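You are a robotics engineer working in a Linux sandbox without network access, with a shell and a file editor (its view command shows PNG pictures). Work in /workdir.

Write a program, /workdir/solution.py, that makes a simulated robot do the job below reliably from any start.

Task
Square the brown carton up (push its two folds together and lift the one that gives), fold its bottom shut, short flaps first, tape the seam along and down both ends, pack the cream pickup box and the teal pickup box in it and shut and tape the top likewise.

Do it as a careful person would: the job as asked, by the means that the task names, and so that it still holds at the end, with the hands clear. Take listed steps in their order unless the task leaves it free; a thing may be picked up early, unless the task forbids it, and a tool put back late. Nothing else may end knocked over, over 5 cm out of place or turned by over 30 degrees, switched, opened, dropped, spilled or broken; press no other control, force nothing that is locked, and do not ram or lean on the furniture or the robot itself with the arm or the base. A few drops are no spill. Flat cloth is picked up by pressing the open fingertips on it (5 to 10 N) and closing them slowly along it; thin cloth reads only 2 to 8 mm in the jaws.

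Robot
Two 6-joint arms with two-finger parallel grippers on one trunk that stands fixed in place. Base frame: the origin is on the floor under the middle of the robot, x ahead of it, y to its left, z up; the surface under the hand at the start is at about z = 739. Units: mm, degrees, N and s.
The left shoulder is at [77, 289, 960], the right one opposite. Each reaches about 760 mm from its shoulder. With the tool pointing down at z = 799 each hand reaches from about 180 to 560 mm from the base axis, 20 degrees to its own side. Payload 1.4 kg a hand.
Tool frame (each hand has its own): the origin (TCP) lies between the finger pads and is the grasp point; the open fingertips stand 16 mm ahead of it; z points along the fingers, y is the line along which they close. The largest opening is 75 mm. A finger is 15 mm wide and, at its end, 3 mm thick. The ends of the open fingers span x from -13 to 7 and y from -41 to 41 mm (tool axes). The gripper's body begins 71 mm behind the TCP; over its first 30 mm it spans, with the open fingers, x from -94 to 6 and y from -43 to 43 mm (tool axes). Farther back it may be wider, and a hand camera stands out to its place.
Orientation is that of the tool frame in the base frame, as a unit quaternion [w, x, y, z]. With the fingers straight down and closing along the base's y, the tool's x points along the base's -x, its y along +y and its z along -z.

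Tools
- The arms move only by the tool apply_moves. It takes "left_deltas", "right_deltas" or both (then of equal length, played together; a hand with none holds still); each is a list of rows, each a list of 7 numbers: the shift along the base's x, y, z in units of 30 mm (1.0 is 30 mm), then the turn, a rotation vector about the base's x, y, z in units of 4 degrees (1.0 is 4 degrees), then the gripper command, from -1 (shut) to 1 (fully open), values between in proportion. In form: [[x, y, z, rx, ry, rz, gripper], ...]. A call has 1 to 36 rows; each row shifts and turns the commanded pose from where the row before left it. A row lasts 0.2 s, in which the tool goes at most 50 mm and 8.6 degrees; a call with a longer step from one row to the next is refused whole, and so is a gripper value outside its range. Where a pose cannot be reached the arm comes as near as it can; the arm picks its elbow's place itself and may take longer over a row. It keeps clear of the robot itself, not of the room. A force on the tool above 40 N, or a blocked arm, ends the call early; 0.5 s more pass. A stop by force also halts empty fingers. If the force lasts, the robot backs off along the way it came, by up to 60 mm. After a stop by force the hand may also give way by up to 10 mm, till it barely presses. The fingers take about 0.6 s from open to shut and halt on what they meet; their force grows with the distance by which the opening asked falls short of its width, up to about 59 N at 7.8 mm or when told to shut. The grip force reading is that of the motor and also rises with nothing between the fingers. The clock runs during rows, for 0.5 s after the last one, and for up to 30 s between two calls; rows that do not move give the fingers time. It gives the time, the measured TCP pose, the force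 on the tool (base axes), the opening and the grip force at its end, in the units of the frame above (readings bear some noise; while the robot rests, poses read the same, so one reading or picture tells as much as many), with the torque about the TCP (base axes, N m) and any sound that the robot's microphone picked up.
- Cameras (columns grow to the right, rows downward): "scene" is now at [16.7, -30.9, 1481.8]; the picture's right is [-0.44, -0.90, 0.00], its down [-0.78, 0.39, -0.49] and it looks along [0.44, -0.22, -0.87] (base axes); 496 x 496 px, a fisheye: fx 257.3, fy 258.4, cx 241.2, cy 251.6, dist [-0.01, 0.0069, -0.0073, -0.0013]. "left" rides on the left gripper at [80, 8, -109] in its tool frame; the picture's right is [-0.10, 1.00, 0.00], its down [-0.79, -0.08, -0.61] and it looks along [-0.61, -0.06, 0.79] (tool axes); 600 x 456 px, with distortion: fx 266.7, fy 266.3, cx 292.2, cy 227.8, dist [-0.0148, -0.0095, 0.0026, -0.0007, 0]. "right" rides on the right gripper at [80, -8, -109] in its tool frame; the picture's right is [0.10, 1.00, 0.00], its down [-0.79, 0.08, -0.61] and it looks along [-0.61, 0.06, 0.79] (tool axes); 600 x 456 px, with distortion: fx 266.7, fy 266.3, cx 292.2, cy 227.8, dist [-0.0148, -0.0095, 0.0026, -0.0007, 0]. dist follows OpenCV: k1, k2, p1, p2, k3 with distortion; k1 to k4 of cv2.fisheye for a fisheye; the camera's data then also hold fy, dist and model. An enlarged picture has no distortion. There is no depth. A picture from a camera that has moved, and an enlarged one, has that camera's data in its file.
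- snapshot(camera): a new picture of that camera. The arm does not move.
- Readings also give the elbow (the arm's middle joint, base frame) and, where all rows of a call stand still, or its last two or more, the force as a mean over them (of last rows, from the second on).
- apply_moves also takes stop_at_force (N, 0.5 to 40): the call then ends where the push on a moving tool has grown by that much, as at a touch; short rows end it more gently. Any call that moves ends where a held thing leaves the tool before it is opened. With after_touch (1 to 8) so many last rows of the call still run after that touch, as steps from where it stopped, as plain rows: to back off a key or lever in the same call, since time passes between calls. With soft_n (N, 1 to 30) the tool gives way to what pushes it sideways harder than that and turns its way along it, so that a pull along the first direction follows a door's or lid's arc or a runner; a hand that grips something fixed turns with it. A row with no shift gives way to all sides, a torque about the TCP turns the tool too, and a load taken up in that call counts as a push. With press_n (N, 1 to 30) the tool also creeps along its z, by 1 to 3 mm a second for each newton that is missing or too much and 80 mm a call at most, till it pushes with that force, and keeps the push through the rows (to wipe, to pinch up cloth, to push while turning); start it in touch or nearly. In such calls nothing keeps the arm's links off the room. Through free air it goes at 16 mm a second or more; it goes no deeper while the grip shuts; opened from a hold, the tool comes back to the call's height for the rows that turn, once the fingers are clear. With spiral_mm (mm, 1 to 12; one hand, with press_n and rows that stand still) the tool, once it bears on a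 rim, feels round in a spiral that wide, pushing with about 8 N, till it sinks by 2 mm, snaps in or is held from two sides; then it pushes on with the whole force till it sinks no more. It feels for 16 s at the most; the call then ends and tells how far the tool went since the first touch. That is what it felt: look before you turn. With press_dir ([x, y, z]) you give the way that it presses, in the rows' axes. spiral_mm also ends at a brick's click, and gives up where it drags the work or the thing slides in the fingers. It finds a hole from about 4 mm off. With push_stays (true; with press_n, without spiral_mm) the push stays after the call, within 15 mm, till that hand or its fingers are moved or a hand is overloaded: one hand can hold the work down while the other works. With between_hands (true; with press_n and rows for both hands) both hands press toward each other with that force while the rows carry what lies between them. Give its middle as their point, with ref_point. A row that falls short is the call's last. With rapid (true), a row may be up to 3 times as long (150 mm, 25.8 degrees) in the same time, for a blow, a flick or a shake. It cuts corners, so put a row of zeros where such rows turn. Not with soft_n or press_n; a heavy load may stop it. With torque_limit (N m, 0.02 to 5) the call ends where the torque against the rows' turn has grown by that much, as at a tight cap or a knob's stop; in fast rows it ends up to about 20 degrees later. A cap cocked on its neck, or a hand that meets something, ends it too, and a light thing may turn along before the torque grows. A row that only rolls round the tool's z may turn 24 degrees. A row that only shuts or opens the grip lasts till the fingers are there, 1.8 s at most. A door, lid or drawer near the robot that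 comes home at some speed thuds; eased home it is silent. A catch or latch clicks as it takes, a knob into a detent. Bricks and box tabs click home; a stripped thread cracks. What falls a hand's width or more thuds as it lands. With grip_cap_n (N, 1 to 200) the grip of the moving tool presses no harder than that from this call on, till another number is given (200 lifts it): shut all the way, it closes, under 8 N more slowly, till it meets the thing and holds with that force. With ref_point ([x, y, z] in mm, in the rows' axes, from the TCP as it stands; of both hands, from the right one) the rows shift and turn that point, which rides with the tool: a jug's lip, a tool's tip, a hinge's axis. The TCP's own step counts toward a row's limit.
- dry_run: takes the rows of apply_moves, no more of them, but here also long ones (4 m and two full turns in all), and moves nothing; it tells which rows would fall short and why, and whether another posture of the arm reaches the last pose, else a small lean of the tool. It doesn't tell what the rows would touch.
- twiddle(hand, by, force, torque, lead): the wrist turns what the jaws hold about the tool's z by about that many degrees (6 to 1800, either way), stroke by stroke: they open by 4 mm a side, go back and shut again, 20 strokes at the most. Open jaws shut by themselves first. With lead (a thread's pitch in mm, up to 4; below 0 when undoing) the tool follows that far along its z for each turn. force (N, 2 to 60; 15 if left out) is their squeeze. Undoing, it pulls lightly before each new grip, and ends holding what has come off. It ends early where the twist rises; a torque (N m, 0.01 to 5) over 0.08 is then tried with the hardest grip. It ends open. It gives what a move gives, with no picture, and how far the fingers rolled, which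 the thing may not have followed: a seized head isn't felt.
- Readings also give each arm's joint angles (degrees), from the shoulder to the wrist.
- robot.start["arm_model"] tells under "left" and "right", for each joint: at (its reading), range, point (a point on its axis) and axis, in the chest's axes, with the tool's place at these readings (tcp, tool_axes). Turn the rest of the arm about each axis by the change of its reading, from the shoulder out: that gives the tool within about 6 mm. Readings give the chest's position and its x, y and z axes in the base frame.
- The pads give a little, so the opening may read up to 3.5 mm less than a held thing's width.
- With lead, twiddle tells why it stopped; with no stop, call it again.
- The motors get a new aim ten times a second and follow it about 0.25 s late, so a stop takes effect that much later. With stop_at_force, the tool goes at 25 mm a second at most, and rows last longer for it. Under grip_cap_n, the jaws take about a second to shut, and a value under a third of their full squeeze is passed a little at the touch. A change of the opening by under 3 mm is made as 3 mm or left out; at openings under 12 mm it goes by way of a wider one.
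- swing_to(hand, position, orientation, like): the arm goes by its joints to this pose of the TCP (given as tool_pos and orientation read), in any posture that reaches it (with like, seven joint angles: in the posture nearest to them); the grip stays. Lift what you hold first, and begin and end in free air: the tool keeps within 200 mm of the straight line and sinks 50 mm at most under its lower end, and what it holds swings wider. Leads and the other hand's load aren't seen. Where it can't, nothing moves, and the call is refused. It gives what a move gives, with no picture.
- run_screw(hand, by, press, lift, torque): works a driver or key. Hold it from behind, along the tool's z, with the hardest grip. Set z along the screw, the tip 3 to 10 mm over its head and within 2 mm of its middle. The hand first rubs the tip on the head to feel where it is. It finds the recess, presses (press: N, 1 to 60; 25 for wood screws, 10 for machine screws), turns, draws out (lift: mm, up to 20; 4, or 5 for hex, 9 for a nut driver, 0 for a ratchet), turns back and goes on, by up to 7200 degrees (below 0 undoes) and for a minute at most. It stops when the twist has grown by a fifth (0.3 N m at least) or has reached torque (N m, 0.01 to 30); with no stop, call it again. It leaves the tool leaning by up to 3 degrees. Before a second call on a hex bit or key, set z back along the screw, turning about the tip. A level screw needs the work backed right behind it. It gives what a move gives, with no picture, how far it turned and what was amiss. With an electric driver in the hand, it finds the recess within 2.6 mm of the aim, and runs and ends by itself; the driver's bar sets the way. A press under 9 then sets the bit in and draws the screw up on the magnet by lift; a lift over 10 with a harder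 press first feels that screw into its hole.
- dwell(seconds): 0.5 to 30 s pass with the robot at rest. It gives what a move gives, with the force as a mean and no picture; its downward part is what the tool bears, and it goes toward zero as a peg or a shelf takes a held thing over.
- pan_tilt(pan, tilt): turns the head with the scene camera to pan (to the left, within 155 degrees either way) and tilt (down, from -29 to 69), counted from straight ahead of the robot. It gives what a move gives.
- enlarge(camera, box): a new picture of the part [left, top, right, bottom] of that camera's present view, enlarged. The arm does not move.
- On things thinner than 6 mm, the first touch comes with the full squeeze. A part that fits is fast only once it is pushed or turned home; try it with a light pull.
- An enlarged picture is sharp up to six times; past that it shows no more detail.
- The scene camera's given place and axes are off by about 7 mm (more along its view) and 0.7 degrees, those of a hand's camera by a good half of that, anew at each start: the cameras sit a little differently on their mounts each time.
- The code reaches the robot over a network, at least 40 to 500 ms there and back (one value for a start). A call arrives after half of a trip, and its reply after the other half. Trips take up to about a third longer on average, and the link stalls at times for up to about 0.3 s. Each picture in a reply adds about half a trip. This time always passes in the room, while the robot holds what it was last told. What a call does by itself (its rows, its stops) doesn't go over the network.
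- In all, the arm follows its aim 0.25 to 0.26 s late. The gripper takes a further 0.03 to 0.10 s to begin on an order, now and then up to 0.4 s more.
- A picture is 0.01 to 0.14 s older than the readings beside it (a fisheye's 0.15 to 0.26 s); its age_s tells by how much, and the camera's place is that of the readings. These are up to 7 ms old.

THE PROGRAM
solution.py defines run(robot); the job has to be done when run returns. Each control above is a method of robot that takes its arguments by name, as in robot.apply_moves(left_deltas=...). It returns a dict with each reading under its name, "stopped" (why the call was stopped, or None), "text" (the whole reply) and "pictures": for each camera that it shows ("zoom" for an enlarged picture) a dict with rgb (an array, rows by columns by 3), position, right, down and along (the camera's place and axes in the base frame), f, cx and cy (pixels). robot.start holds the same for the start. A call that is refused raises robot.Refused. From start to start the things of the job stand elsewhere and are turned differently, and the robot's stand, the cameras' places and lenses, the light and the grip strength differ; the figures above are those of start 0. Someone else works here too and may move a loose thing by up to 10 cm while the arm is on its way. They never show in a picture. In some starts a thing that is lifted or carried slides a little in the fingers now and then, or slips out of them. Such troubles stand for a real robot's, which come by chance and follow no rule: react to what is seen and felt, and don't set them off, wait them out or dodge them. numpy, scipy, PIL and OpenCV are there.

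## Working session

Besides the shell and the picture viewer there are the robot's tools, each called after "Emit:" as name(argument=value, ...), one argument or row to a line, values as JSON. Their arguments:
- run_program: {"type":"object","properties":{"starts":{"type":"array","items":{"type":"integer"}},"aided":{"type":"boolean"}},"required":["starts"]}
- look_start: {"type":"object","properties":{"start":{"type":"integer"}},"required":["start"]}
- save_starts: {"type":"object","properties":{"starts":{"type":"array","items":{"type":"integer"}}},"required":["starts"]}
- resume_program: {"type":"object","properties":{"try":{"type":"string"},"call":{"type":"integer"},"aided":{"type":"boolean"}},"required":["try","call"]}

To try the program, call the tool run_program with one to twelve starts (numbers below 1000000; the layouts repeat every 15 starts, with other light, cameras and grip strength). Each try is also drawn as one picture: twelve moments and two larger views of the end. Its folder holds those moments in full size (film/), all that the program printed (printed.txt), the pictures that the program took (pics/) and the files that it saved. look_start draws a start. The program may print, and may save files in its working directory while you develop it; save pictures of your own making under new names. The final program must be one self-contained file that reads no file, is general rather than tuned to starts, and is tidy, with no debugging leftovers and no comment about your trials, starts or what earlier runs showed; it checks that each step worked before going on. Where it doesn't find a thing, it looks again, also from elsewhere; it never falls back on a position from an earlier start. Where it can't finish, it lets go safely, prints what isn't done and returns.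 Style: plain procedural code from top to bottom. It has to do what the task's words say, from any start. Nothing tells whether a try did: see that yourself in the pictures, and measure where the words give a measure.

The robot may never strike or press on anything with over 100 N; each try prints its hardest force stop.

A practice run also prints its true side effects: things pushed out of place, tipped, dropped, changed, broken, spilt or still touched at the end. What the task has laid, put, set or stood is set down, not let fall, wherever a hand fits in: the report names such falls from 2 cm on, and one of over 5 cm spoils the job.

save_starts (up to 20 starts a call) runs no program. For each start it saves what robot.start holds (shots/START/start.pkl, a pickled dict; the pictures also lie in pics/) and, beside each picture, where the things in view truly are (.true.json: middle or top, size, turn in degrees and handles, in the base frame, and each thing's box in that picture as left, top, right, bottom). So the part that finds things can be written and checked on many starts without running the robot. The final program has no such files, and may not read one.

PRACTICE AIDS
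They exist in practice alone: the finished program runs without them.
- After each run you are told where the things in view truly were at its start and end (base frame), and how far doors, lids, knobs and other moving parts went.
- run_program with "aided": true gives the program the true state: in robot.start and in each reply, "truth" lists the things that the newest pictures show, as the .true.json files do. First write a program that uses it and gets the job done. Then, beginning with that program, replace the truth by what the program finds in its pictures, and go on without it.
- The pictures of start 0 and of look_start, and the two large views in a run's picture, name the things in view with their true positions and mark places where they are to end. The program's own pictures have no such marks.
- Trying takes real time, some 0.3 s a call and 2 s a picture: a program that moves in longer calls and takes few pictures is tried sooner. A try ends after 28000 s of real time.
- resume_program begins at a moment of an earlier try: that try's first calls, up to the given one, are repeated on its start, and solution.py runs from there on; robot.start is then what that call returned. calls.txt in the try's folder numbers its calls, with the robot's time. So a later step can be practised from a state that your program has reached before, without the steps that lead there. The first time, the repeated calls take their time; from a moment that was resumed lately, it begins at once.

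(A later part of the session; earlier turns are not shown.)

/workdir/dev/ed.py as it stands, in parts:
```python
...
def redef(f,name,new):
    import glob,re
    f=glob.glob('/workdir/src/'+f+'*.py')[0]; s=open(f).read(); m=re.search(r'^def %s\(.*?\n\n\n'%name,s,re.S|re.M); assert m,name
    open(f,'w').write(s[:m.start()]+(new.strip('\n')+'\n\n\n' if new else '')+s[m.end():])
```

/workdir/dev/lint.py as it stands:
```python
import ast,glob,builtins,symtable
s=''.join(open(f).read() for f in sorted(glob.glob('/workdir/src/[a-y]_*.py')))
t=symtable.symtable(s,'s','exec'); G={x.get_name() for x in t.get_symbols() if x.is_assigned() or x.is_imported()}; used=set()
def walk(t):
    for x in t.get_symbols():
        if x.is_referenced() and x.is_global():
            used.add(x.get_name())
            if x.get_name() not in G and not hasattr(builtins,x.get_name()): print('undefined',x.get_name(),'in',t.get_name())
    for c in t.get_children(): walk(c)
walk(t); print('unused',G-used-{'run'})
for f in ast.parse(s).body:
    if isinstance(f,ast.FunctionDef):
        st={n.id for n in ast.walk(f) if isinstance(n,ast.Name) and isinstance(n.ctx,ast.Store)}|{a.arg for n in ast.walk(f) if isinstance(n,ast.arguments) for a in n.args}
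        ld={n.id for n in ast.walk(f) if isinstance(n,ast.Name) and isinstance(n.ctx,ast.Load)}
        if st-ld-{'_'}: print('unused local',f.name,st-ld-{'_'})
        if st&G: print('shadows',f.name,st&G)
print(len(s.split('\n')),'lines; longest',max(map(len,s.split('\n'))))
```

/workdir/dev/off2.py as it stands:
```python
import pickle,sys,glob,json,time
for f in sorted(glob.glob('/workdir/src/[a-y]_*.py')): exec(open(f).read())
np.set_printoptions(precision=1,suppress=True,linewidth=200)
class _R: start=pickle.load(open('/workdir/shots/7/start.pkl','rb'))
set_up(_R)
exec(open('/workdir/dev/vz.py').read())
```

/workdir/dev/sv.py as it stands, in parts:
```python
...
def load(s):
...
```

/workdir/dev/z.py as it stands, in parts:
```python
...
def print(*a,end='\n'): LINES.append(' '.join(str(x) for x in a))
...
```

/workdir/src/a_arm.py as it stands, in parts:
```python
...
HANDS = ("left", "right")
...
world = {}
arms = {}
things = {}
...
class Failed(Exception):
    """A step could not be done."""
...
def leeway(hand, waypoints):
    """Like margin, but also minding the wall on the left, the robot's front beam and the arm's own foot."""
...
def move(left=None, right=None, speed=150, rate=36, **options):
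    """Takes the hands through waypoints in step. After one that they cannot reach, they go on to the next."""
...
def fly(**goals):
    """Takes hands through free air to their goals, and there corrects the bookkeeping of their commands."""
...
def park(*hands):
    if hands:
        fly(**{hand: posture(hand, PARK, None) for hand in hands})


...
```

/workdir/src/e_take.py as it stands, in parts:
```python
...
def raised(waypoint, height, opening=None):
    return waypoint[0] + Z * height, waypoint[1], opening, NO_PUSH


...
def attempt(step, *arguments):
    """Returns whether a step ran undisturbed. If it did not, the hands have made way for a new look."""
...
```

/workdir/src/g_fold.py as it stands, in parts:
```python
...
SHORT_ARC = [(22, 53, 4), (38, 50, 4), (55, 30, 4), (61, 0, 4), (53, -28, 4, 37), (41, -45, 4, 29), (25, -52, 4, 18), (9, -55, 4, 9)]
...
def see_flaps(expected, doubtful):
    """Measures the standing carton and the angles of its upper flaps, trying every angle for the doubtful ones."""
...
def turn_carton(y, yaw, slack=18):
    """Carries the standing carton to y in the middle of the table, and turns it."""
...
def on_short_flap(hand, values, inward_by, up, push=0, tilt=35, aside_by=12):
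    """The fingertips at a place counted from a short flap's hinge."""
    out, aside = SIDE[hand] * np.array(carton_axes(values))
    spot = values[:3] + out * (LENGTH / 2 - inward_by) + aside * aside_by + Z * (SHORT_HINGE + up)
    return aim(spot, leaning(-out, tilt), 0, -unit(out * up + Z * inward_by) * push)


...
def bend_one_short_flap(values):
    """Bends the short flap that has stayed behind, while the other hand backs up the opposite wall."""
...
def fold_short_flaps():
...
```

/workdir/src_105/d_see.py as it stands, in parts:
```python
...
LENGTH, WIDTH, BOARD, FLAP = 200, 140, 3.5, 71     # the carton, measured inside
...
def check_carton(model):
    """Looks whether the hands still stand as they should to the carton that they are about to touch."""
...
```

```bash
cd /workdir; cat src/e_take.py src/j_run.py
```

```text
# ---------------------------------------------------------------- taking and putting down the boxes and the gun

# A thing's model, the hand for it, the jaws' opening round it and their squeeze.
HANDLING = {"gun": (lying_gun, "left", 52, 200), **dict.fromkeys(BOXES, (pickup_box, "right", 75, 12))}
# By how the gun rests: the x, y and yaw at which the left hand can roll it over, and how far it has to be rolled.
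ROLLING = {-90: (355, 410, -14, 38), 90: (380, 310, 25, -38), 180: (355, 410, -14, 78)}


def raised(waypoint, height, opening=None):
    return waypoint[0] + Z * height, waypoint[1], opening, NO_PUSH


def box_grasp(values, tilt=PACKING_TILT):
    """Across the box, with the camera toward the end that suits the right arm."""
    radial = azimuth(from_shoulder("right", values))
    return aim(values[:3] + Z * (values[6] - 3), leaning(heading(radial + wrap(values[3] - radial, 180)), tilt), at=TCP)


def gun_grasp(values, tilt=-15):
    """On the handle, leaning away from the roll. With a tilt below 0, as for taping, the camera is toward the roll.

    If the gun stands on its edge by the wall, the hand also leans away from that.
    """
    (place, axes), (wall, out), along = gun_frame(values), world["wall"], heading(values[3])
    spot = place + axes[:, 0] * np.interp(tilt, [-5, 15, 28], [33, 19, 23] if values[4] else [48, 22, 35])
    lean = np.interp((wall - spot) @ out, [30, 120], [24, 0]) * (out @ np.cross(Z, along)) * abs(sin(values[4]))
    spot[2] = max(spot[2], values[2] + GUN_HEIGHT + abs(lean) / 2) - 8
    return aim(spot, turn(lean * along) @ leaning(np.sign(tilt) * along, tilt), at=TCP)


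def grasp_on(name, values, *tilt):
    return (gun_grasp if name == "gun" else box_grasp)(values, *tilt)


def ease(name, values, *tilt):
    """How easily a thing that lies so can be taken; below 0 it cannot."""
    return leeway(HANDLING[name][1], [raised(grasp_on(name, values, *tilt), height) for height in (0, 100)])


def see_thing(name, hand=None):
    things[name] = np.r_[on_table(things[name]), things[name][3:]]
    return measure(name, HANDLING[name][0], [5, 5, 1.5 if hand else 0, 3] + ([0] if name == "gun" else [0.4, 0.4, 0]), hand)


def gun_load(place, axes, tool_place=TCP, tool_axes=np.eye(3)):
    return GUN_WEIGHT, (place + axes @ GUN_MASS_AT - tool_place) @ tool_axes


def take(name, *tilt):
    """Grips a thing on the table, after a last look from close by."""
    _, hand, opening, squeeze = HANDLING[name]
    looks = 0
    for _ in range(6):
        before = things[name]
        if ease(name, before, *tilt) < -8:
            raise Disturbed("the %s is out of reach" % name)
        fly(**{hand: raised(grasp_on(name, before, *tilt), 85, opening)})
        values, looks = see_thing(name, hand) if looks < 3 else before, looks + 1
        grasp = grasp_on(name, values, *tilt)
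        if norm(where(hand)[0] - raised(grasp, 85)[0]) > 20 or norm(turn_of(where(hand)[1] @ grasp[1].T)) > 12:
            continue
        looks = 0
        move(**{hand: [raised(grasp, 45), raised(grasp, 14)]}, speed=70)
        move(**{hand: grasp}, speed=20)
        if where(hand)[0][2] < grasp[0][2] + 5:
            move(**{hand: [shifted(hand, opening=0)] * 8}, grip_cap_n=squeeze)
            if 17 < gap(hand) < 39 if name == "gun" else abs(gap(hand) - values[5]) < 8:
                arms[hand].update(holds=(name, grasp), load=gun_load(*gun_frame(values), *grasp[:2]) if name == "gun" else (BOX_WEIGHT, TCP))
                return
        move(**{hand: [shifted(hand, opening=opening)] * 3 + [raised(grasp, 85)]})
    raise Disturbed("the %s could not be gripped" % name)


def let_go(hand, place):
    """Lowers what a hand holds till it stands, and draws the open hand up."""
    opening = HANDLING[arms[hand]["holds"][0]][2]
    move(**{hand: raised(place, 12)}, speed=90)
    move(**{hand: raised(place, 0)}, speed=30)
    arms[hand].update(holds=None, load=NO_LOAD)
    move(**{hand: [raised(place, -1)] * 2 + [raised(place, -1, opening)] * 4})
    move(**{hand: raised(place, 85)}, grip_cap_n=200)


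def back_out(retreat=40):
    """Takes the hands off the carton, sets down what they hold where it was taken, and parks them."""
    for hand in [hand for hand in HANDS if norm(where(hand)[0] - posture(hand, PARK)[0]) > 40]:
        opening = gap(hand) + 25 if gap(hand) > 1 and not arms[hand]["holds"] and not arms[hand]["goal"][2] else None
        back = -retreat * where(hand)[1][:, 2]
        move(**{hand: [shifted(hand, opening=opening)] * 3 + [shifted(hand, back + Z * up) for up in (10, 130)]}, speed=70)
    park(*[hand for hand in HANDS if not arms[hand]["holds"]])
    for hand in [hand for hand in HANDS if arms[hand]["holds"]]:
        fly(**{hand: raised(arms[hand]["holds"][1], 170)})
        let_go(hand, arms[hand]["holds"][1])
        park(hand)


def attempt(step, *arguments):
    """Returns whether a step ran undisturbed. If it did not, the hands have made way for a new look."""
    try:
        step(*arguments)
        return True
    except Disturbed:
        try:
            back_out()
        except Disturbed:
            back_out(0)
        return False


def lies_at(name, goal):
    now, due = (corners(HANDLING[name][0](values)).mean(0) for values in (things[name], goal))
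    turned = wrap(things[name][3:5] - goal[3:5]) if name == "gun" else wrap(things[name][3:4] - goal[3], 180)
    return norm(now - due) < 20 and norm(turned) < 8


def best_tilt(name, *places):
    """How easily a thing can be carried between places, and the hand's tilt for that."""
    tilts = (-15, -5, 28, 40, 15) if name == "gun" else (0, 8, -8, 16, -16, 24, 32, 40)
    return max(((min(10, *(ease(name, place, tilt) for place in places)), tilt) for tilt in tilts), key=lambda option: option[0])


def carry(name, goal):
    """Carries a thing low and straight to a goal, turning it the way round that the wrist allows."""
    tilt = best_tilt(name, things[name], goal)[1]
    hand, height, place = HANDLING[name][1], 15 if name == "gun" else 45, grasp_on(name, goal, tilt)
    take(name, tilt)
    first, turning = shifted(hand, Z * height), by_joints(hand, place)
    line = np.linspace(first[0], place[0] + Z * height, len(turning) + 1)
    move(**{hand: [first] + [(p, *waypoint[1:]) for p, waypoint in zip(line[1:], turning)]}, speed=90)
    if norm(where(hand)[0] - line[-1]) > 25:
        raise Disturbed("the %s has not got to its place" % name)
    let_go(hand, place)
    things[name] = goal
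    if name in BOXES or not goal[4]:
        see_thing(name, hand)
    park(hand)


def roll_gun(by):
    """Rolls the gun about its handle: from its wrong side up onto its roll and roller, or from its edge till it tips onto its plate."""
    take("gun", 15)
    values, (p, axes, _, _), path = things["gun"], arms["left"]["goal"], []
    place, gun_axes = gun_frame(values)
    for angle in np.linspace(0, by, 7):
        new_place, new_axes = gun_frame(values + [0, 0, 0, 0, angle])
        path.append(aim(new_place + new_axes @ gun_axes.T @ (p - place), new_axes @ gun_axes.T @ axes, at=TCP))
    move(left=path, speed=60)
    arms["left"].update(holds=None, load=NO_LOAD)
    back = -60 * path[-1][1][:, 2]
    move(left=[shifted("left", opening=opening) for opening in (30, 30, 45, 60, 75)] + [shifted("left", back + Z * up) for up in (0, 110)], speed=60)
    park("left")


def poke(hand, points):
    """Lowers the fingertips to the first of some points, takes them through the others and parks them. The hand leans clear of the wall."""
    away, points = from_shoulder(hand, np.mean(points, 0)), [points[0] + Z * 90, *points, points[-1] + Z * 90]
    fingers = leaning(unit(away), np.interp(norm(away) + points[1][2] - TABLE, [410, 710], [0, 55]))[:, 2]
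    path = max(([aim(point, frame(fingers + lean * world["wall"][1], np.cross(away, Z) * side), 0) for point in points]
                for lean in (0, 0.25, 0.5, 0.8) for side in (1, -1)), key=lambda option: min(10, leeway(hand, option)))
    if leeway(hand, path) < -8:
        raise Disturbed("there is no room for the hand")
    fly(**{hand: path[0]})
    move(**{hand: path}, speed=60)
    park(hand)


def move_box_toward(name, goal):
    """Carries a box to a goal or, where it lies too far off for a grip, draws it nearer."""
    values = things[name]
    if best_tilt(name, values, goal)[0] > -5:
        return carry(name, goal)
    away = unit(from_shoulder("right", values))
    far_side = max((corners(pickup_box(values)) - values[:3]) @ away)
    poke("right", [values[:3] + away * (far_side + out) + Z * 15 for out in (40, -40, -25)])
    things[name] = np.r_[values[:3] - away * 50, values[3:]]


def tip_gun():
    """Tips the gun from its edge onto its plate."""
    place, axes = gun_frame(things["gun"])
    poke("left", [place + axes @ (HUB + Z * out) + Z * up for out, up in ((55, 40), (30, 40), (5, 50), (-25, 52), (-50, 45))])


def swing_gun(angle):
    """Pushes the gun's handle round its roll."""
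    stages = [(swung(things["gun"], share * angle), off) for share, off in ((0, 35), (0, 14), (0.5, 14), (1, 14), (1, 35))]
    poke("left", [there[:3] + heading(there[3] + 90) * np.sign(angle) * off + Z * 18 for there, off in stages])
    things["gun"] = stages[-1][0]


def clearance(values):
    """How far a gun that lies so is from the wall, the leaflet and the carton."""
    points, stand = corners(lying_gun(values)), things["leaflet"]
    ahead, aside, _ = ((points - stand[:3]) @ turn(stand[3] * Z)).T
    return np.min([(world["wall"][0] - points) @ world["wall"][1], np.maximum(-ahead, abs(aside) - 212),
                   norm(points[:, :2] - things["carton"][:2]) - 110])


def way_to_swing(least_ease):
    """The turn about its roll that brings the gun's handle within reach soonest, and past the least."""
    options = []
    for sense in (1, -1):
        cost = 0
        for angle in sense * np.arange(20, 300, 10):
            cost += max(1, 25 - clearance(swung(things["gun"], angle)))
            if best_tilt("gun", swung(things["gun"], angle))[0] > min(least_ease + 3, 9):
                break
        options.append((cost, angle))
    return min(options)[1]


def move_gun_toward(goal, least_ease):
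    """One step toward having the gun at a goal: into reach, into the open, right side up or there."""
    values = things["gun"]
    *spot, yaw, roll = ROLLING.get(values[4], ROLLING[180])
    in_the_open = np.r_[on_table(spot), yaw, values[4]]
    if values[4] == 270 and (clearance(values) > 50 or norm(values[:2] - spot) < 50):
        return tip_gun()
    if values[4] and lies_at("gun", in_the_open):
        return roll_gun(roll)
    goal = in_the_open if values[4] else goal
    stops = [swung(in_the_open, goal[3] - in_the_open[3] + share * wrap(values[3] - goal[3])) for share in np.linspace(0, 1, 5)]
    for stop in [goal] + [stop for stop in stops if clearance(stop) > 10 and not lies_at("gun", stop)]:
        if best_tilt("gun", values, stop)[0] >= min(least_ease, best_tilt("gun", stop)[0] - 2):
            return carry("gun", stop)
    return tip_gun() if values[4] % 180 and least_ease < 1 else swing_gun(np.clip(way_to_swing(least_ease), -45, 45))


def shift_thing(name, goal):
    """Brings a thing to another place on the table, unless it is there."""
    setbacks = 0
    for _ in range(16):
        if lies_at(name, goal):
            return
        setbacks += not (attempt(move_gun_toward, goal, 4 * setbacks - 3) if name == "gun" else attempt(move_box_toward, name, goal))
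        if name == "gun" and things[name][4]:
            fallen.add(name)
        see_thing(name)
    raise Failed("the %s could not be put in its place" % name)


# ---------------------------------------------------------------- making room

def bare_table(pic, own):
    """The part of a picture that shows bare table, going by the colour round the part `own`."""
    mix = np.array([[0.1, 0.1, 0.1], [1, -1, 0], [0, 1, -1]]).T
    fine, coarse = (np.log(rgb + 15.0) @ mix for rgb in (cv2.GaussianBlur(pic["rgb"], (0, 0), 1.2), cv2.medianBlur(pic["rgb"], 25)))
    usual = np.median(coarse[(cv2.dilate(own.astype(np.uint8), np.ones((41, 41))) > 0) & ~own], 0)
    return (norm(fine - coarse) < 0.08) & (norm(coarse - usual) < 0.16) | own


def free_place(name, needed):
    """A near place for a thing that is bare, outside the needed areas and easy to reach; where it lies, if that will do."""
    values = see_thing(name)
    body, middle = corners(HANDLING[name][0](values)), values[:3]
    foot, pic = body * [1, 1, 0] + Z * values[2], from_above(middle, 340)
    taken = np.any([outline(pic, corners(area[None]) * [1, 1, 0] + Z * values[2], 0) for area in needed], 0)
    if ease(name, values) > 5 and (taken & outline(pic, foot, 0)).sum() < 150:
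        return values
    covered, elbow_room = ~bare_table(pic, outline(pic, np.r_[body, foot], 12)), outline(pic, middle[None], 52)
    shifts = sheet(np.array([340, 340, 0]), -Y * 340 / 56, -X * 340 / 56, 112, 112)
    options = []
    for twist in range(-100, 101, 5):
        shape = outline(pic, (foot - middle) @ turn(twist * Z).T + middle, 10)
        overlap = sum(weight * cv2.filter2D(np.float32(mask), -1, np.float32(part))[::5, ::5]
                      for weight, mask, part in ((0.3, taken, shape), (2, covered, shape | elbow_room)))
        costs = norm(shifts) + abs(twist) + overlap
        options += [(cost, *shift, twist) for cost, shift in zip(costs[costs < 1500], shifts[costs < 1500])]
    least, best = np.inf, None
    for cost, *shift, twist in sorted(options):
        if cost > least:
            break
        goal = np.r_[on_table(middle + shift), values[3] + twist, values[4:]]
        cost += np.interp(ease(name, goal), [2, 6, 12], [500, 120, 0], left=np.inf)
        if cost < least:
            least, best = cost, goal
    if best is None:
        raise Failed("there is no room to put the %s aside" % name)
    return best


def make_room(names, also_needed=()):
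    """Moves things out of the carton's and the hands' way, to where they can be taken for packing or taping."""
    needed = [block([world["middle"], 43, 0], np.eye(3), (200, 514, 1)), block(work_place(18) - X * 15, np.eye(3), (270, 464, 1))]
    for name in sorted(names, key=lambda name: -abs(things[name][1])):
        shift_thing(name, free_place(name, [*needed, *also_needed]))


def work_place(y):
    return on_table([min(world["middle"], 375), y])


def flat_middle(values):
    return values[:3] + heading(values[3]) * WIDTH / 2


def next_slide(values):
    """The flat carton's values along its next slide toward the place for squaring, and the line across which it is held."""
    rest = wrap(-90 - values[3])
    lines = [line for line in (0, 180, 90, -90) if abs(wrap(line - rest)) < 57]
    twist, line = max(((np.clip(rest, -42 - wrap(line - rest), 42 - wrap(line - rest)), line) for line in lines),
                      key=lambda option: option[0] * rest)
    way = (on_table([world["middle"], -22]) - flat_middle(values)) * (1 if twist == rest else 0.5)
    return [np.r_[flat_middle(values) + s * way - heading(values[3] + s * twist) * WIDTH / 2, values[3] + s * twist, values[4]]
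            for s in np.linspace(0, 1, 7)], line


def slide_grip(values, line, out=0, up=0, squeeze=0):
    """Both hands' fingertips at opposite edges of the flat carton."""
    across, half = heading(values[3] + line), (LENGTH + WIDTH) / 2 if line % 180 == 0 else LONG_HINGE + FLAP
    grip = []
    for hand, side in SIDE.items():
        edge = on_table(flat_middle(values) - side * across * half)
        if side * cos(line) < -0.5:
            edge = edge + WIDTH * (heading(values[3]) * (cos(values[4]) - 1) + Z * max(0, sin(values[4] - 6)))
        away = from_shoulder(hand, edge)
        axes = frame(leaning(unit(away), np.interp(norm(away), [420, 580], [0, 40]))[:, 2], side * (Y - across))
        grip.append(aim(edge - side * across * out + Z * (up + axes[2] @ (HEEL - lowest(axes))), axes, 0, side * across * squeeze, HEEL))
    return grip


def swept_areas(values):
    """What the flat carton and the fingertips pass over on the way to the place for squaring."""
    areas = []
    for _ in range(4):
        path, line = next_slide(values)
        areas += [block(flat_middle(step), turn(step[3] * Z), (360, 253, 1)) for step in path]
        areas += [block(tip[0], np.eye(3), (50, 50, 1)) for step in path[::6] for tip in slide_grip(step, line, 20)]
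        values = path[-1]
    return areas


def off_middle(values):
    """How far the lying carton is from the place for squaring; up to 1 will do."""
    return max(abs(wrap(values[3] + 90)) / 7, norm(flat_middle(values)[:2] - [world["middle"], -15]) / 22)


def touch_table(pair):
    """Lowers both hands' fingertips to waypoints on the table till it stops them, and corrects their heights by that."""
    move_both([[raised(waypoint, 10) for waypoint in pair]], speed=80)
    going = {hand: (waypoint, where(hand)[0][2] - 10) for hand, waypoint in zip(HANDS, pair)}
    if any(level > waypoint[0][2] + 10 for waypoint, level in going.values()):
        raise Disturbed("something lies under the fingertips")
    for height in range(6, -13, -3):
        move(**{hand: raised(waypoint, height) for hand, (waypoint, _) in going.items()}, speed=12)
        for hand in [hand for hand, (_, level) in going.items() if where(hand)[0][2] - level > height + 3.5]:
            arm, tip = arms[hand], where(hand, lowest(where(hand)[1]))
            excess = np.clip(tip[2] - on_table(tip)[2], -7, 7)
            arm.update(stand=arm["stand"] - Z * excess, mount=arm["mount"] - [0, 0, excess, 0, 0, 0], goal=raised(arm["goal"], -excess, 0))
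            del going[hand]
        if not going:
            return


def slide(values):
    path, line = next_slide(values)
    fly(**dict(zip(HANDS, slide_grip(values, line, 18, 75))))
    check_carton(lying_carton)
    touch_table(slide_grip(values, line, 18))
    move_both([slide_grip(values, line, *step) for step in ((18, 1), (-1, 1), (0, 0, 7))], speed=30)
    move_both([slide_grip(step, line, 0, 0.5, 7) for step in path[1:]], speed=50)
    move_both([slide_grip(path[-1], line, *step) for step in ((0, 2, 2), (15, 8), (18, 75))], speed=100)
    things["carton"] = path[-1]


def slide_carton():
    """Slides the flat carton between the fingertips to the middle, with its folds to the left and right."""
    way_is_clear = False
    for _ in range(9):
        values = measure("carton", lying_carton, [8, 8, 0, 4, 0])
        if not way_is_clear:
            make_room(HANDLING, swept_areas(values))
        if off_middle(values) < 1:
            return
        way_is_clear = attempt(slide, values)
    raise Failed("the flat carton could not be slid to the middle")


# ---------------------------------------------------------------- the job

def find_things():
    """Calibrates and surveys, and does both once more if something is missed."""
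    try:
        survey(calibrate())
    except Failed:
        survey(calibrate())


def erect():
    slide_carton()
    stand_up()


def close_end():
    fold_short_flaps()
    shut_and_tape()


def pack_boxes():
    turn_over()
    world["boxes astray"] = False
    pack("cream box", -1, 18, 29)
    pack("teal box", 1, 14, 24)
    for _ in range(3):
        if world["boxes astray"]:
            world["boxes astray"] = not attempt(settle_boxes)
            see_flaps(things["carton"][5:9], ())


def put_gun_back():
    see_thing("gun")
    shift_thing("gun", world["gun's place"])


def run(robot):
    set_up(robot)
    steps = [("finding the things", find_things), ("squaring the carton", erect), ("shutting and taping its bottom", close_end),
             ("packing the boxes", pack_boxes), ("shutting and taping its top", close_end), ("putting the tape gun back", put_gun_back)]
    for i, (_, step) in enumerate(steps):
        try:
            step()
        except (Failed, robot.Refused) as trouble:
            print("Stopped, because %s. Not done: %s." % (trouble, "; ".join(what for what, _ in steps[i:])))
            with contextlib.suppress(Failed, robot.Refused):
                attempt(back_out)
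            return
    print("The carton is packed, and its bottom and top are shut and taped.")
```

```bash
cd /workdir; cat src/f_square.py; cat dev/f25.py dev/f24.py dev/mk2.sh; cat dev/_res110.py | cut -c1-250; ls runs | tail -20
```

```text
# ---------------------------------------------------------------- squaring the carton and standing it up

def lying_frame(values):
    """The lower wall's left and right edges, the directions along and across it, and tool axes that close along it."""
    along, across = heading(values[3]), heading(values[3] + 90)
    return on_table(values[:3] - along * LENGTH / 2), on_table(values[:3] + along * LENGTH / 2), along, across, leaning(across, 0)


def left_stop(values, push, down, tilt=42, out=3, up=-1):
    """The left fingertips on the table against the left fold."""
    fold, _, along, across, axes = lying_frame(values)
    return aim(fold - along * out + Z * up, turn(-tilt * across) @ axes, 0, along * push - Z * down)


def part_layers(values, squeeze):
    """Pushes the folds together and lifts the right one, which gives."""
    _, pivot, along, across, axes = lying_frame(values)

    def on_fold(angle, push, out=3, up=0):
        fold = pivot + turn(-angle * across) @ along * WIDTH
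        return aim(fold + along * out + Z * (3 + up - min(20, angle / 3)), turn((5 + 0.4 * angle) * across) @ axes, 0, -along * push)

    fly(left=left_stop(values, 0, 0, out=18, up=70), right=on_fold(0, 0, 18, 70))
    check_carton(lying_carton)
    touch_table((left_stop(values, 0, 0, out=15, up=2), on_fold(0, 0, 15, -3)))
    move(left_stop(values, 0, 1, out=15), on_fold(0, 0, 15), speed=30)
    move(left_stop(values, 4, 4), on_fold(0, 4), speed=30)
    move_both([(left_stop(values, f, 4 + f / 5), on_fold(0, f)) for f in np.linspace(6, squeeze, 6)])
    move(left_stop(values, squeeze, 8), on_fold(0, squeeze, up=30), speed=30)
    move_both([(left_stop(values, f + 1, 5), on_fold(angle, f)) for angle, f in ((18, 12), (30, 6), (45, 3), (62, 2))], speed=40)
    wait(1)
    move([left_stop(values, 0, 0), left_stop(values, 0, 0, out=18, up=70)],
         [on_fold(40, 0), on_fold(30, 0, 25, 10), on_fold(30, 0, 30, 60)], speed=70)


def overbend(values):
    """Swings the upper wall over past square, with its edge between the open right fingers, so that it springs back to square."""
    fold, pivot, along, across, axes = lying_frame(values)

    def astride(angle, push=0, down=0, up=0, out=0):
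        corner = pivot + Z * BOARD + turn(-angle * across) @ along * WIDTH
        spot = corner + along * (out + 4 - 18 / np.tan(np.radians(max(angle, 75)))) + Z * (up - 16)
        return aim(spot, turn(16 * across) @ axes, 75, -along * push - Z * down, TIP - Y * 37.5)

    start = min(values[4], 95)
    fly(left=left_stop(values, 0, 0, 56, 25, 50), right=astride(start, up=50, out=25))
    check_carton(lying_carton)
    move(left_stop(values, 0, 0, 56, 10, 10), astride(start, up=2, out=15), speed=60)
    move(left=[left_stop(values, 0, 1, 56, 8), left_stop(values, 0, 4, 56, 6)], speed=15)
    pivot = pivot + along * min(0, (where("left", TIP) - fold) @ along + 5)
    move(right=astride(start + 2, 2), speed=30)
    for angle, push, down in ((35, 3, 0), (50, 4, 1), (65, 4, 2), (80, 4, 3), (95, 4, 4), (105, 3, 5), (114, 1, 6)):
        if angle > start:
            move(left_stop(values, push, 4, 56, 6), astride(angle, push, down), speed=60)
    move(left=left_stop(values, 0, 0, 56, 130, 130))
    move(right=[astride(angle, 0, down) for angle, down in ((122, 7), (130, 7), (135, 9))], speed=15)
    wait(4)
    move(right=[astride(angle, 0, down, up) for angle, down, up in ((135, 4, 0), (120, 1, 3), (105, 0, 10), (95, 0, 30), (85, 0, 70))], speed=45)


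def square_up():
    for tries in range(10):
        recognise([(lying_carton, np.r_[things["carton"][:4], angle]) for angle in (2, 15, 30, 45, 60, 75, 90, 105)])
        angle = things["carton"][4]
        if abs(angle - 91) < 6:
            return
        if angle < 45 and off_middle(things["carton"]) > (1.3 if angle < 12 else 2):
            slide_carton()
        make_room(HANDLING)
        if angle < 12:
            attempt(part_layers, things["carton"], 20 + tries % 3 * 2)
        else:
            attempt(overbend, things["carton"])
    raise Failed("the carton could not be squared up")


def raise_near_end(values, place):
    """Takes the lying carton by the upper flap at its near end and stands it on its far end."""
    _, _, along, across, _ = lying_frame(values)
    edge, axes = values[:3] + across * LEG, frame(turn(30 * Z) @ across, along)
    way = place - edge - across * (WIDTH / 2 + BOARD)

    def on_flap(angle, opening, shift=0):
        rim = edge + turn(-angle * along) @ (Z * 145 - across * 2 * LEG)
        held = turn(-max(angle, 35) * along)
        return aim(rim + held @ (across * 22 + Z * opening / 2) + shift, held @ axes, opening, at=TCP)

    fly(right=on_flap(0, 75, along * 100 - across * 40 + Z * 50))
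    check_carton(lying_carton)
    move(right=[on_flap(0, 75, along * 20 - across * 45 - Z * 12), on_flap(0, 75, -Z * 12)])
    move(right=[on_flap(*step) for step in ((5, 75), (15, 65), (25, 45), (32, 25), (35, 0), (35, 0), (35, 0))],
         speed=80, grip_cap_n=200)
    move(right=[on_flap(35 + 55 * s, 0, way * s + Z * 14) for s in np.linspace(0, 1, 8)])
    move(right=on_flap(90, 0, way - Z * 3), speed=40)
    move(right=[shifted("right", opening=36)] * 3 + [shifted("right", -arms["right"]["goal"][1][:, 2] * 45)])


def stand_up():
    """Squares the lying carton up and stands it on its far end."""
    place = work_place(0)
    for _ in range(5):
        square_up()
        lying = things["carton"]
        attempt(raise_near_end, lying, place)
        if recognise([(lying_carton, lying), (standing_carton, np.r_[place + Z * LEG, wrap(lying[3] + 180), 90, open_flaps()])]):
            return
    raise Failed("the carton could not be stood up")


for _n in ('bend_one_short_flap','spread_long_flaps'): _trace(_n)
def main(robot):
    resume(robot)
    for h in HANDS: take_stock(h)
    see_flaps([0,38,0,0],(5,6))
    fold_short_flaps(); fold_long_flaps(); turn_carton(*FOR_TAPING); hold_shut(); truth('',things['carton'][:3])
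def main(robot):
    resume(robot)
    for h in HANDS: take_stock(h)
    fallen.add('gun'); things['gun']=things['gun']+[30,60,0,0,0]
    fetch_gun(world["gun's place"]); print('gun',things['gun'])
#!/bin/bash
cd /workdir/dev; cat ../src/[a-y]_*.py z.py _res.py "$@" > ../solution.py; python3 -m py_compile ../solution.py
RES=pickle.loads(b'\x80\x04\x95^\x1e\x00\x00\x00\x00\x00\x00(G@r\xe9\x99\x99\x99\x99\x9a}\x94(\x8c\x04left\x94}\x94(\x8c\x06offset\x94\x8c\x16numpy._core.multiarray\x94\x8c\x0c_reconstruct\x94\x93\x94\x8c\x05numpy\x94\x8c\x07ndarray\x94\x93\x94K\x00\
107_start103
107_start104
107_start105
107_start106
107_start107
107_start108
108_start109
108_start110
108_start111
108_start112
108_start113
108_start114
108_start115
108_start116
109_start110
109_start111
110_start111
111_start111
112_start111
113_start110
```

```bash
cd /workdir; cat dev/z.py | head -120; cat dev/S.sh; cat dev/m3.py; cat dev/pv.py
```

```text
import pickle,copy,sys,traceback
_run=run
np.set_printoptions(precision=1,suppress=True,linewidth=200)
LOG=[]; TR={}; PICS=[]
def _log():
    LOG.append((world['reply']['time'],copy.deepcopy(arms),copy.deepcopy({k:({**v,'rgb':np.zeros((496,1,1),np.uint8)} if k=='wide' else v) for k,v in world.items() if k not in('robot','reply','cloud')}),{k:v for k,v in world['reply'].items() if k not in('pictures','truth')},copy.deepcopy(things)))
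_send=send
def send(rows,**k):
    ok=_send(rows,**k); _log(); return ok
class _Robot:
    def __init__(s,r): s.r=r
    def __getattr__(s,n): return getattr(s.r,n)
    def apply_moves(s,**k):
        r=s.r.apply_moves(**k)
        for l in r['text'].split('\n'):
            if 'short' in l or 'heard' in l or 'stopped' in l: print('  !! t%.0f'%r['time'],l[:170].replace('out of reach, approached as far as the arm can',''))
        return r
_move=move
def move(left=None,right=None,**k):
    for h,p in zip(HANDS,(left,right)):
        if p:
            a=arms[h]['goal']; w=(99,)
            for i,b in enumerate(p if isinstance(p,list) else [p]):
                for s in (.5,1):
                    q,m=inverse(h,a[0]+s*(b[0]-a[0]),turn(s*turn_of(b[1]@a[1].T))@a[1])
                    if m<w[0]: w=(round(float(m)),h,i,q.round())
                a=b
            if w[0]<2: print('!!! reach',w,[(f.name,f.lineno) for f in traceback.extract_stack()[-3:-1]])
    return _move(left,right,**k)
_picture=picture
def picture(r):
    t=r.get('truth')
    if t is not None:
        world['seen']={x['name'].replace('brown carton ',''):x for x in t}; TR.update(world['seen'])
    return _picture(r)
_look=look
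def look(at,radius):
    p=_look(at,radius); PICS.append({**p,'truth':world.get('seen'),'time':world['reply']['time'],'hands':{h:(*where(h),gap(h)) for h in HANDS},'by':traceback.extract_stack()[-2].name}); return p
def truth(tag,at,radius=200):
    look(at,radius); N=world.get('seen',{})
    s=' '.join('%s=%.0f'%(''.join(w[0] for w in k.split()),v['now']) for k,v in sorted(N.items()) if 'now' in v and abs(v['now'])>2.5 and k not in('back wall','right wall'))
    c=N.get('brown carton'); print('  T',tag,s,('C %s yaw %s tilt %s'%(np.array(c['centre'],int),c.get('yaw'),c.get('tilt')) if c else ''))
def show(*hs,at=TIP): print('t%.0f'%world['reply']['time'],*[x for h in hs or HANDS for x in (h[0],where(h,at).round(),pushing(h,at).round())],end='')
_measure=measure
def measure(*a):
    v=_measure(*a); _log(); return v
def resume(robot):
    set_up(robot); arms.update({h:{'holds':None,**a} for h,a in RES[1].items()}); world.update(RES[2]); things.update(RES[4] if len(RES)>4 else {})
    if 'wide' not in world: world['wide']=head_corrected(picture(robot.snapshot(camera='scene')),world['head error'])
def run(robot):
    try: main(robot)
    finally: pickle.dump(LOG,open('log2.pkl','wb')); pickle.dump(PICS,open('pics.pkl','wb'))
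_sight=sight
def sight(model,*a):
    v,s,p=_sight(model,*a); FITS.append((len(PICS)-1,model.__name__,v)); N=world.get('seen') or {}
    tr=' '.join('%s=%.0f'%(''.join(w[0] for w in k.split()),x['now']) for k,x in sorted(N.items()) if 'now' in x and abs(x['now'])>2.5 and k not in('back wall','right wall')) if 'carton' in model.__name__ else ' '.join('T %.0f %.0f z%.0f'%(x['yaw'],x['tilt'],x['centre'][2]) for k,x in N.items() if 'gun' in k and 'gun' in model.__name__ and 'tilt' in x)
    PICS[-1]['fit']=(model.__name__,v.copy(),model(v)); LINES.append('t%.0f #%d %s %s %.2f %s'%(world['reply']['time'],len(PICS)-1,model.__name__[:9],' '.join('%.0f'%x for x in v),s,tr)); return v,s,p
FITS=[]; LINES=[]
_look_from=look_from
def look_from(hand):
    p=_look_from(hand)
    if 'table' in world: PICS.append({**hand_corrected(p,arms[hand]),'time':world['reply']['time'],'by':hand})
    return p
import builtins
def print(*a,end='\n'): LINES.append(' '.join(str(x) for x in a))
def run(robot):
    try: main(_Robot(robot)); builtins.print([l for l in LINES if l.startswith(('Stopped','The carton'))])
    except Exception as e: LINES.append(traceback.format_exc()[-700:] if not isinstance(e,Failed) else 'FAILED %s'%e); builtins.print(LINES[-1][-200:])
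    finally:
        for p in PICS: p.pop('edges',0)
        pickle.dump(LOG,open('log2.pkl','wb')); pickle.dump(PICS,open('pics.pkl','wb')); open('lines.txt','w').write('\n'.join(LINES)+'\n')
_survey=survey
def survey(V):
    pickle.dump((V,arms,{k:world[k] for k in('wide','head error','chest')},TR,None),open('cal.pkl','wb')); _survey(V); look(np.array([400,100,740.]),720); print(*[v[:4].astype(int) for k,v in things.items()],world['table']*[1000,1000,1],world['middle'].round(),world['wall'])
def _trace(n):
    f=globals()[n]
    def g(*a,**k):
        print('> t%.0f %s %s'%(world['reply']['time'],n,a[0] if a and isinstance(a[0],str) else '')); r=f(*a,**k)
        if n=='see_gun': print('gun',things['held gun'])
        _log(); return r
    globals()[n]=g
for _n in 'poke carry slide part_layers overbend raise_near_end bend_short_flaps trap_short_flap crease_long_flaps hold_shut take_gun see_gun put_gun_down seam_taped turn_over carry_by_end_walls carry_by_flaps put_in roll_gun tip_gun swing_gun settle_boxes put_gun_back'.split(): _trace(_n)
_tt=tape_tint
def tape_tint(*a):
    r=_tt(*a); print('tape',(r*100).astype(int)); return r
_bo=back_out
def back_out(*a):
    print('!!! back_out t%.0f'%world['reply']['time'],str(sys.exc_info()[1])[:60]); _bo(*a)
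_si=seen_inside
def seen_inside(*a):
    r=_si(*a)
    if not r: print('!!! not seen inside')
    return r
def pushing(hand, at=TIP):
    """The force with which a point of the tool presses on something."""
    q = inverse(hand, *reading(hand))[0]
    p, axes, points, pins = forward(hand, q)
    trust = GIVE / STICTION
    levers = np.cross(pins, p + axes @ at - points) / 1000
    return np.linalg.lstsq(levers * trust[:, None], (strain(hand) - torques(hand, q, NO_PUSH)[1]) * trust, rcond=None)[0]


_roll=run_roller
def run_roller(stretches,steer):
    n=0
    for s in stretches:
        n+=_roll([s],steer); v=things['carton']; A=turn(v[3]*Z); m=seam_middle(v)
        print('R',s[-1],((where('left',roller_in_hand())-m)@A).round(),'F',(pushing('left',roller_in_hand())@A).round(1),'steer',(steer@A).round(),'holder',((where('right',HEEL)-m)@A).round())
    return n
_refine=refine
def refine(model,values,*a):
    r=_refine(model,values,*a)
    if traceback.extract_stack()[-2].name=='check_hold': print('hold %.2f'%r[1],(r[0]-values)[:4].round())
    return r
S () 
{ 
    awk -v a=$2 -v b=$3 '{if(match($0,/t[0-9]+/))t=substr($0,RSTART+1,RLENGTH-1)+0} t>=a&&t<=b' ../runs/$1/lines.txt | grep -v "reach\|^R " | sed 's/ [blfr]bf=9[0-9]//g; s/standing_ /S /' | cut -c1-120
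}
exec(open('/workdir/dev/off2.py').read())
P=pics_of(sys.argv[1]); cols,w=int(sys.argv[2]),int(sys.argv[3]); o=[]
for i in map(int,sys.argv[4:]):
    p=P[i]; im=p['rgb'].copy(); f=p.get('fit') or (P[i+1].get('fit') if p['by'] in HANDS and i+1<len(P) else None)
    if f: draw(p,f[2],im)
    cv2.putText(im,'%d t%.0f %s'%(i%len(P),p['time'],p['by']),(3,18),0,.7,(255,255,0),2); o.append(im)
tile(o,cols,w)
import sys,cv2,glob,numpy as np
r,cols,w=sys.argv[1],int(sys.argv[2]),int(sys.argv[3]); o=[]
for n in sys.argv[4:]:
    im=cv2.imread(glob.glob('/workdir/runs/%s/pics/%03d_*.png'%(r,int(n)))[0]); im=cv2.resize(im,(w,w),interpolation=cv2.INTER_AREA); cv2.putText(im,n,(4,16),0,.5,(0,0,255),1); o.append(im)
o+=[o[0]*0]*(-len(o)%cols); cv2.imwrite('/workdir/m.png',np.vstack([np.hstack(o[i:i+cols]) for i in range(0,len(o),cols)]))
```

```bash
cd /workdir/dev; . S.sh; S 113_start110 0 420 | head -40; python3 m3.py 113_start110 3 500 1 3 4 
```

```text
t345 #0 S 389 -86 852 103 86 0 40 6 -1 1 -2 -1 0 0.38 rbf=38
t345 #1 S 388 -86 852 102 86 1 39 7 -2 0 -3 -1 3 0.38 rbf=38
> t345 carry_by_flaps 
t353 #2 S 386 -82 852 102 83 1 38 8 -3 2 -3 0 2 0.35 lw=86 rbf=38
t367 #3 S 378 4 852 94 86 0 38 4 -1 1 -1 -1 1 0.39 lw=86 rbf=38
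> t367 bend_short_flaps 
t372 #4 S 378 3 852 94 86 0 39 4 -0 1 -1 -2 2 0.39 lw=86 rbf=38
t392 #5 S 379 -84 852 100 85 100 102 8 -3 1 -0 -0 2 0.39 rbf=37
t392 #6 S 378 -84 852 100 85 -2 38 8 -3 1 -1 1 2 0.41 rbf=37
> t392 carry_by_flaps 
t400 #7 S 379 -83 852 100 86 -3 38 8 -3 0 -0 0 2 0.29 lw=85 rbf=37
t414 #9 S 382 2 852 93 87 -0 38 4 -2 1 -0 -1 2 0.39 lw=86 rbf=37
> t414 spread_long_flaps 
t420 #10 S 382 3 852 93 87 -0 38 4 -1 0 -0 -1 2 0.39 lw=86 rbf=37
```

View /workdir/m.png

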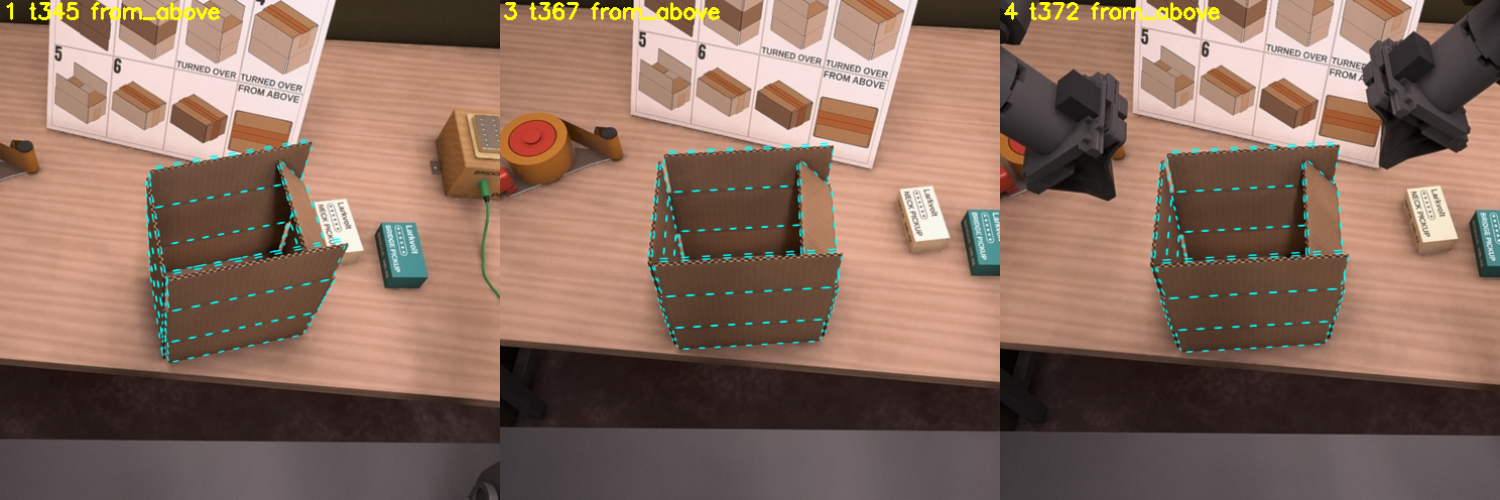

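```bash
cd /workdir/dev; . S.sh; S 113_start110 420 640 | head -40; cat fs.py; python3 fs.py 113_start110 372 392
```

```text
t420 #10 S 382 3 852 93 87 -0 38 4 -1 0 -0 -1 2 0.39 lw=86 rbf=37
t432 #11 S 381 3 852 100 82 -1 38 2 -4 0 -0 -1 3 0.40 bbf=-3 lw=82 rbf=37
t432 #12 S 380 3 852 100 82 -0 38 2 -4 -0 0 -1 3 0.39 bbf=-3 lw=82 rbf=37
> t432 bend_one_short_flap 
t440 #13 S 381 3 852 100 82 -0 38 2 -4 -0 0 -1 3 0.39 bbf=-3 lw=82 rbf=37
t457 #14 S 346 -15 852 122 74 -1 41 1 -5 1 2 -0 2 0.36 bbf=-4 lw=74 rbf=23
t457 #15 S 347 -14 852 121 75 -1 20 -1 -5 2 2 -2 4 0.36 bbf=-4 lw=74 rbf=23
> t457 carry_by_flaps 
t465 #16 S 347 -14 852 122 75 -1 19 -0 -6 1 2 -1 4 0.32 bbf=-4 lw=74 rbf=23
t480 #18 S 387 7 852 98 82 -1 22 2 -3 0 3 -2 5 0.33 lw=82 rbf=31
> t480 bend_short_flaps 
t485 #19 S 387 8 852 97 82 -0 23 2 -3 1 3 -2 5 0.34 lw=82 rbf=31
t506 #20 S 397 -80 852 107 84 98 100 1 -3 1 3 -2 5 0.34 rbf=39
t506 #21 S 395 -80 852 107 84 1 40 2 -4 1 4 -1 4 0.36 rbf=39
> t506 carry_by_flaps 
t514 #22 S 395 -80 852 106 84 2 40 2 -3 1 4 -1 4 0.36 lw=83 rbf=39
t527 #23 S 378 1 852 94 85 0 39 2 -4 1 3 -1 5 0.38 lw=85 rbf=39
> t527 bend_one_short_flap 
t533 #24 S 378 1 852 94 85 -0 39 3 -4 1 3 -1 5 0.37 lw=85 rbf=39
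t550 #25 S 356 -24 852 121 77 1 32 -1 -4 1 3 -2 6 0.34 bbf=-5 lw=76 rbf=29
t550 #26 S 356 -24 852 121 76 2 29 -0 -7 1 2 -2 3 0.36 bbf=-5 lw=76 rbf=29
> t550 carry_by_flaps 
t558 #27 S 355 -23 852 121 77 2 29 -0 -7 2 2 -1 2 0.32 bbf=-5 lw=76 rbf=29
t572 #29 S 388 10 852 98 82 1 34 2 -5 2 0 -2 3 0.38 bbf=-4 lw=81 rbf=33
> t572 carry_by_flaps 
t577 #30 S 388 10 852 99 81 1 34 2 -4 1 -0 -2 3 0.38 bbf=-4 lw=81 rbf=33
t588 #31 S 386 9 852 99 82 1 38 0 -5 1 -1 -2 4 0.38 bbf=-4 lw=82 rbf=38
> t588 bend_short_flaps 
t594 #32 S 385 9 852 98 82 0 38 0 -5 1 -1 -2 4 0.38 bbf=-4 lw=82 rbf=38
t616 #33 S 394 -77 852 108 82 99 102 1 -4 1 -2 -2 4 0.34 bbf=-4 rbf=39
t616 #34 S 393 -77 852 108 82 2 40 2 -5 1 -2 -2 4 0.37 bbf=-4 rbf=39
> t616 carry_by_flaps 
t624 #35 S 392 -77 852 108 82 2 40 2 -5 1 -1 -2 3 0.38 bbf=-4 lw=81 rbf=39
t636 #36 S 389 2 852 97 83 0 40 2 -4 1 -1 -2 3 0.39 bbf=-4 lw=83 rbf=39
> t636 spread_long_flaps 
exec(open('off2.py').read())
# fs.py RUN t0 t1 [hand]
d='../runs/'+sys.argv[1]; L=pickle.load(open(d+'/log2.pkl','rb')); h=(sys.argv+['left'])[4]; last=None
for t,a,w,rep,th in L:
    if float(sys.argv[2])<=t<=float(sys.argv[3]) and t!=last:
        last=t; arms.update(a); world.update(w); world['reply']=rep; things.update(th)
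        print('t%.0f'%t,'tip',where(h,TIP).round(),'off',(where(h)[0]-a[h]['goal'][0]).round(),'q',inverse(h,*reading(h))[0].round(),'F',np.round(rep[h+'_force']),'gap %.0f'%gap(h),'STOP' if rep['stopped'] else '')
print('wall',world['wall'][0].round(),world['wall'][1].round(2),'gun',things['gun'].round())
t372 tip [ 359.  135. 1007.] off [1. 3. 3.] q [-18.   0.  96.  64. -31.  67.] F [ 1. -0.  0.] gap 0 
t375 tip [354. 127. 950.] off [-4. -5.  2.] q [-19.   1. 109.  52. -31.  67.] F [1. 0. 1.] gap 0 
t377 tip [357.  74. 943.] off [-4. -6. -4.] q [-27.   5. 106.  46. -29.  57.] F [-1.  2.  0.] gap 0 
t381 tip [347. 123. 835.] off [-12.  27.  -4.] q [-35.  23. 105.  48.  -1.  53.] F [-2.  1. -0.] gap 0 
t388 tip [ 354.  132. 1013.] off [-4. -0. -1.] q [-18.   1.  94.  67. -31.  67.] F [-0. -0. -2.] gap 0 
t392 tip [ 377.  366. 1012.] off [-3. -2. -1.] q [13.  3. 90. 68.  1.  5.] F [-2.  0. -1.] gap 0 
wall [441. 588. 738.] [0.1 1.  0. ] gun [535. 433. 733. -56.   0.]
```

```bash
cd /workdir/dev; cat ed.py; cat > /tmp/e.py <<'EOF'
from ed import *
redef('g','bend_one_short_flap','''def bend_one_short_flap(hand, values):
    """Bends a short flap level. The other hand holds the long flap at its blunt corner, so that the carton can neither slide nor fold flat."""
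    holder, side = HANDS[hand == "left"], 1 if values[4] > 90 else -1
    grip = on_short_flap(holder, values, 70, 46, 0, 48, -side * (WIDTH + BOARD) / 2)
    steps = [(-30, 110), (-30, 55), (-10, 55), *SHORT_ARC[:4], (58, -12, 4), (61, 0), (55, 30), (30, 70), (-30, 120)]
    path = [on_short_flap(hand, values, *step, aside_by=side * np.interp(step[1], [0, 50], [10, 38])) for step in steps]
    fly(**{hand: path[0], holder: raised(grip, 65, 40)})
    check_carton(standing_carton)
    move(**{holder: [raised(grip, 0, 40)] + [grip] * 4}, speed=60)
    move(**{hand: path}, speed=60)
    move(**{holder: [raised(grip, 0, 40)] * 4 + [raised(grip, 65, 40)]}, speed=60)
    park(*HANDS)
''')
redef('g','fold_short_flaps','''def fold_short_flaps():
    due = np.array([62 if world["taped ends"] else 100, 100])
    for tries in range(6):
        turn_carton(0, 90, 40)
        bent = attempt(bend_short_flaps, things["carton"], 0.5 + tries)
        flaps = see_flaps([*(due if bent else things["carton"][5:7]), *things["carton"][7:9]], (5, 6))
        if bent and (flaps[:2] > 0.65 * due).all():
            things["carton"][5:7] = np.maximum(flaps[:2], 2 * due - 100)
            return
        if not bent and flaps[2:].max() > 5 - 2 * tries:
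            attempt(spread_long_flaps, things["carton"])
            see_flaps([*flaps[:2], 0, 0], ())
        for hand, angle in zip(HANDS, flaps):
            if angle < 25 and (bent or tries):
                turn_carton(0, 90, 40)
                attempt(bend_one_short_flap, hand, things["carton"])
                see_flaps(things["carton"][5:9], (5, 6))
    raise Failed("the short flaps would not stay folded")
''')
EOF
python3 - < /tmp/e.py; python3 lint.py; cat > /tmp/t.py <<'EOF'
exec(open('/workdir/dev/off2.py').read())
L=pickle.load(open('../runs/113_start110/log2.pkl','rb')); t,a,w,rep,th=L[-1]; arms.update(a); world.update(w); world['reply']=rep; things.update(th)
for x in (350,390):
 for yaw in (83,97):
  for hand in HANDS:
    for side in (1,-1):
        values=np.r_[x,0,852,yaw,90,[0]*8]; holder=HANDS[hand=='left']
        grip = on_short_flap(holder, values, 70, 46, 0, 48, -side * (WIDTH + BOARD) / 2)
        steps = [(-30, 110), (-30, 55), (-10, 55), *SHORT_ARC[:4], (58, -12, 4), (61, 0), (55, 30), (30, 70), (-30, 120)]
        path = [on_short_flap(hand, values, *step, aside_by=side * np.interp(step[1], [0, 50], [10, 38])) for step in steps]
        print(x,yaw,hand,side,round(leeway(holder,[grip,raised(grip,65)])),round(leeway(hand,path)),end=' | ')
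  print()
EOF
python3 /tmp/t.py; cp _res110.py _res.py; ./mk2.sh f25.py
```

```text
def sub(f,a,b,n=1):
    import glob
    f=glob.glob('/workdir/src/'+f+'*.py')[0]; s=open(f).read(); assert s.count(a)==n,(f,a,s.count(a)); open(f,'w').write(s.replace(a,b))
def redef(f,name,new):
    import glob,re
    f=glob.glob('/workdir/src/'+f+'*.py')[0]; s=open(f).read(); m=re.search(r'^def %s\(.*?\n\n\n'%name,s,re.S|re.M); assert m,name
    open(f,'w').write(s[:m.start()]+(new.strip('\n')+'\n\n\n' if new else '')+s[m.end():])
unused set()
shadows frame {'x'}
shadows inverse {'x'}
shadows reading {'y', 'x'}
shadows project {'y', 'x'}
shadows calibrate {'y'}
shadows edge_maps {'y', 'x'}
unused local search {'pic'}
shadows arm_blocks {'y', 'x'}
shadows work_place {'y'}
shadows turn_carton {'y'}
1993 lines; longest 166
350 83 left 1 35 12 | 350 83 left -1 40 6 | 350 83 right 1 23 20 | 350 83 right -1 38 24 | 
350 97 left 1 38 24 | 350 97 left -1 23 20 | 350 97 right 1 40 6 | 350 97 right -1 35 12 | 
390 83 left 1 45 9 | 390 83 left -1 35 0 | 390 83 right 1 14 17 | 390 83 right -1 34 23 | 
390 97 left 1 34 23 | 390 97 left -1 14 17 | 390 97 right 1 35 0 | 390 97 right -1 45 9 | 
```

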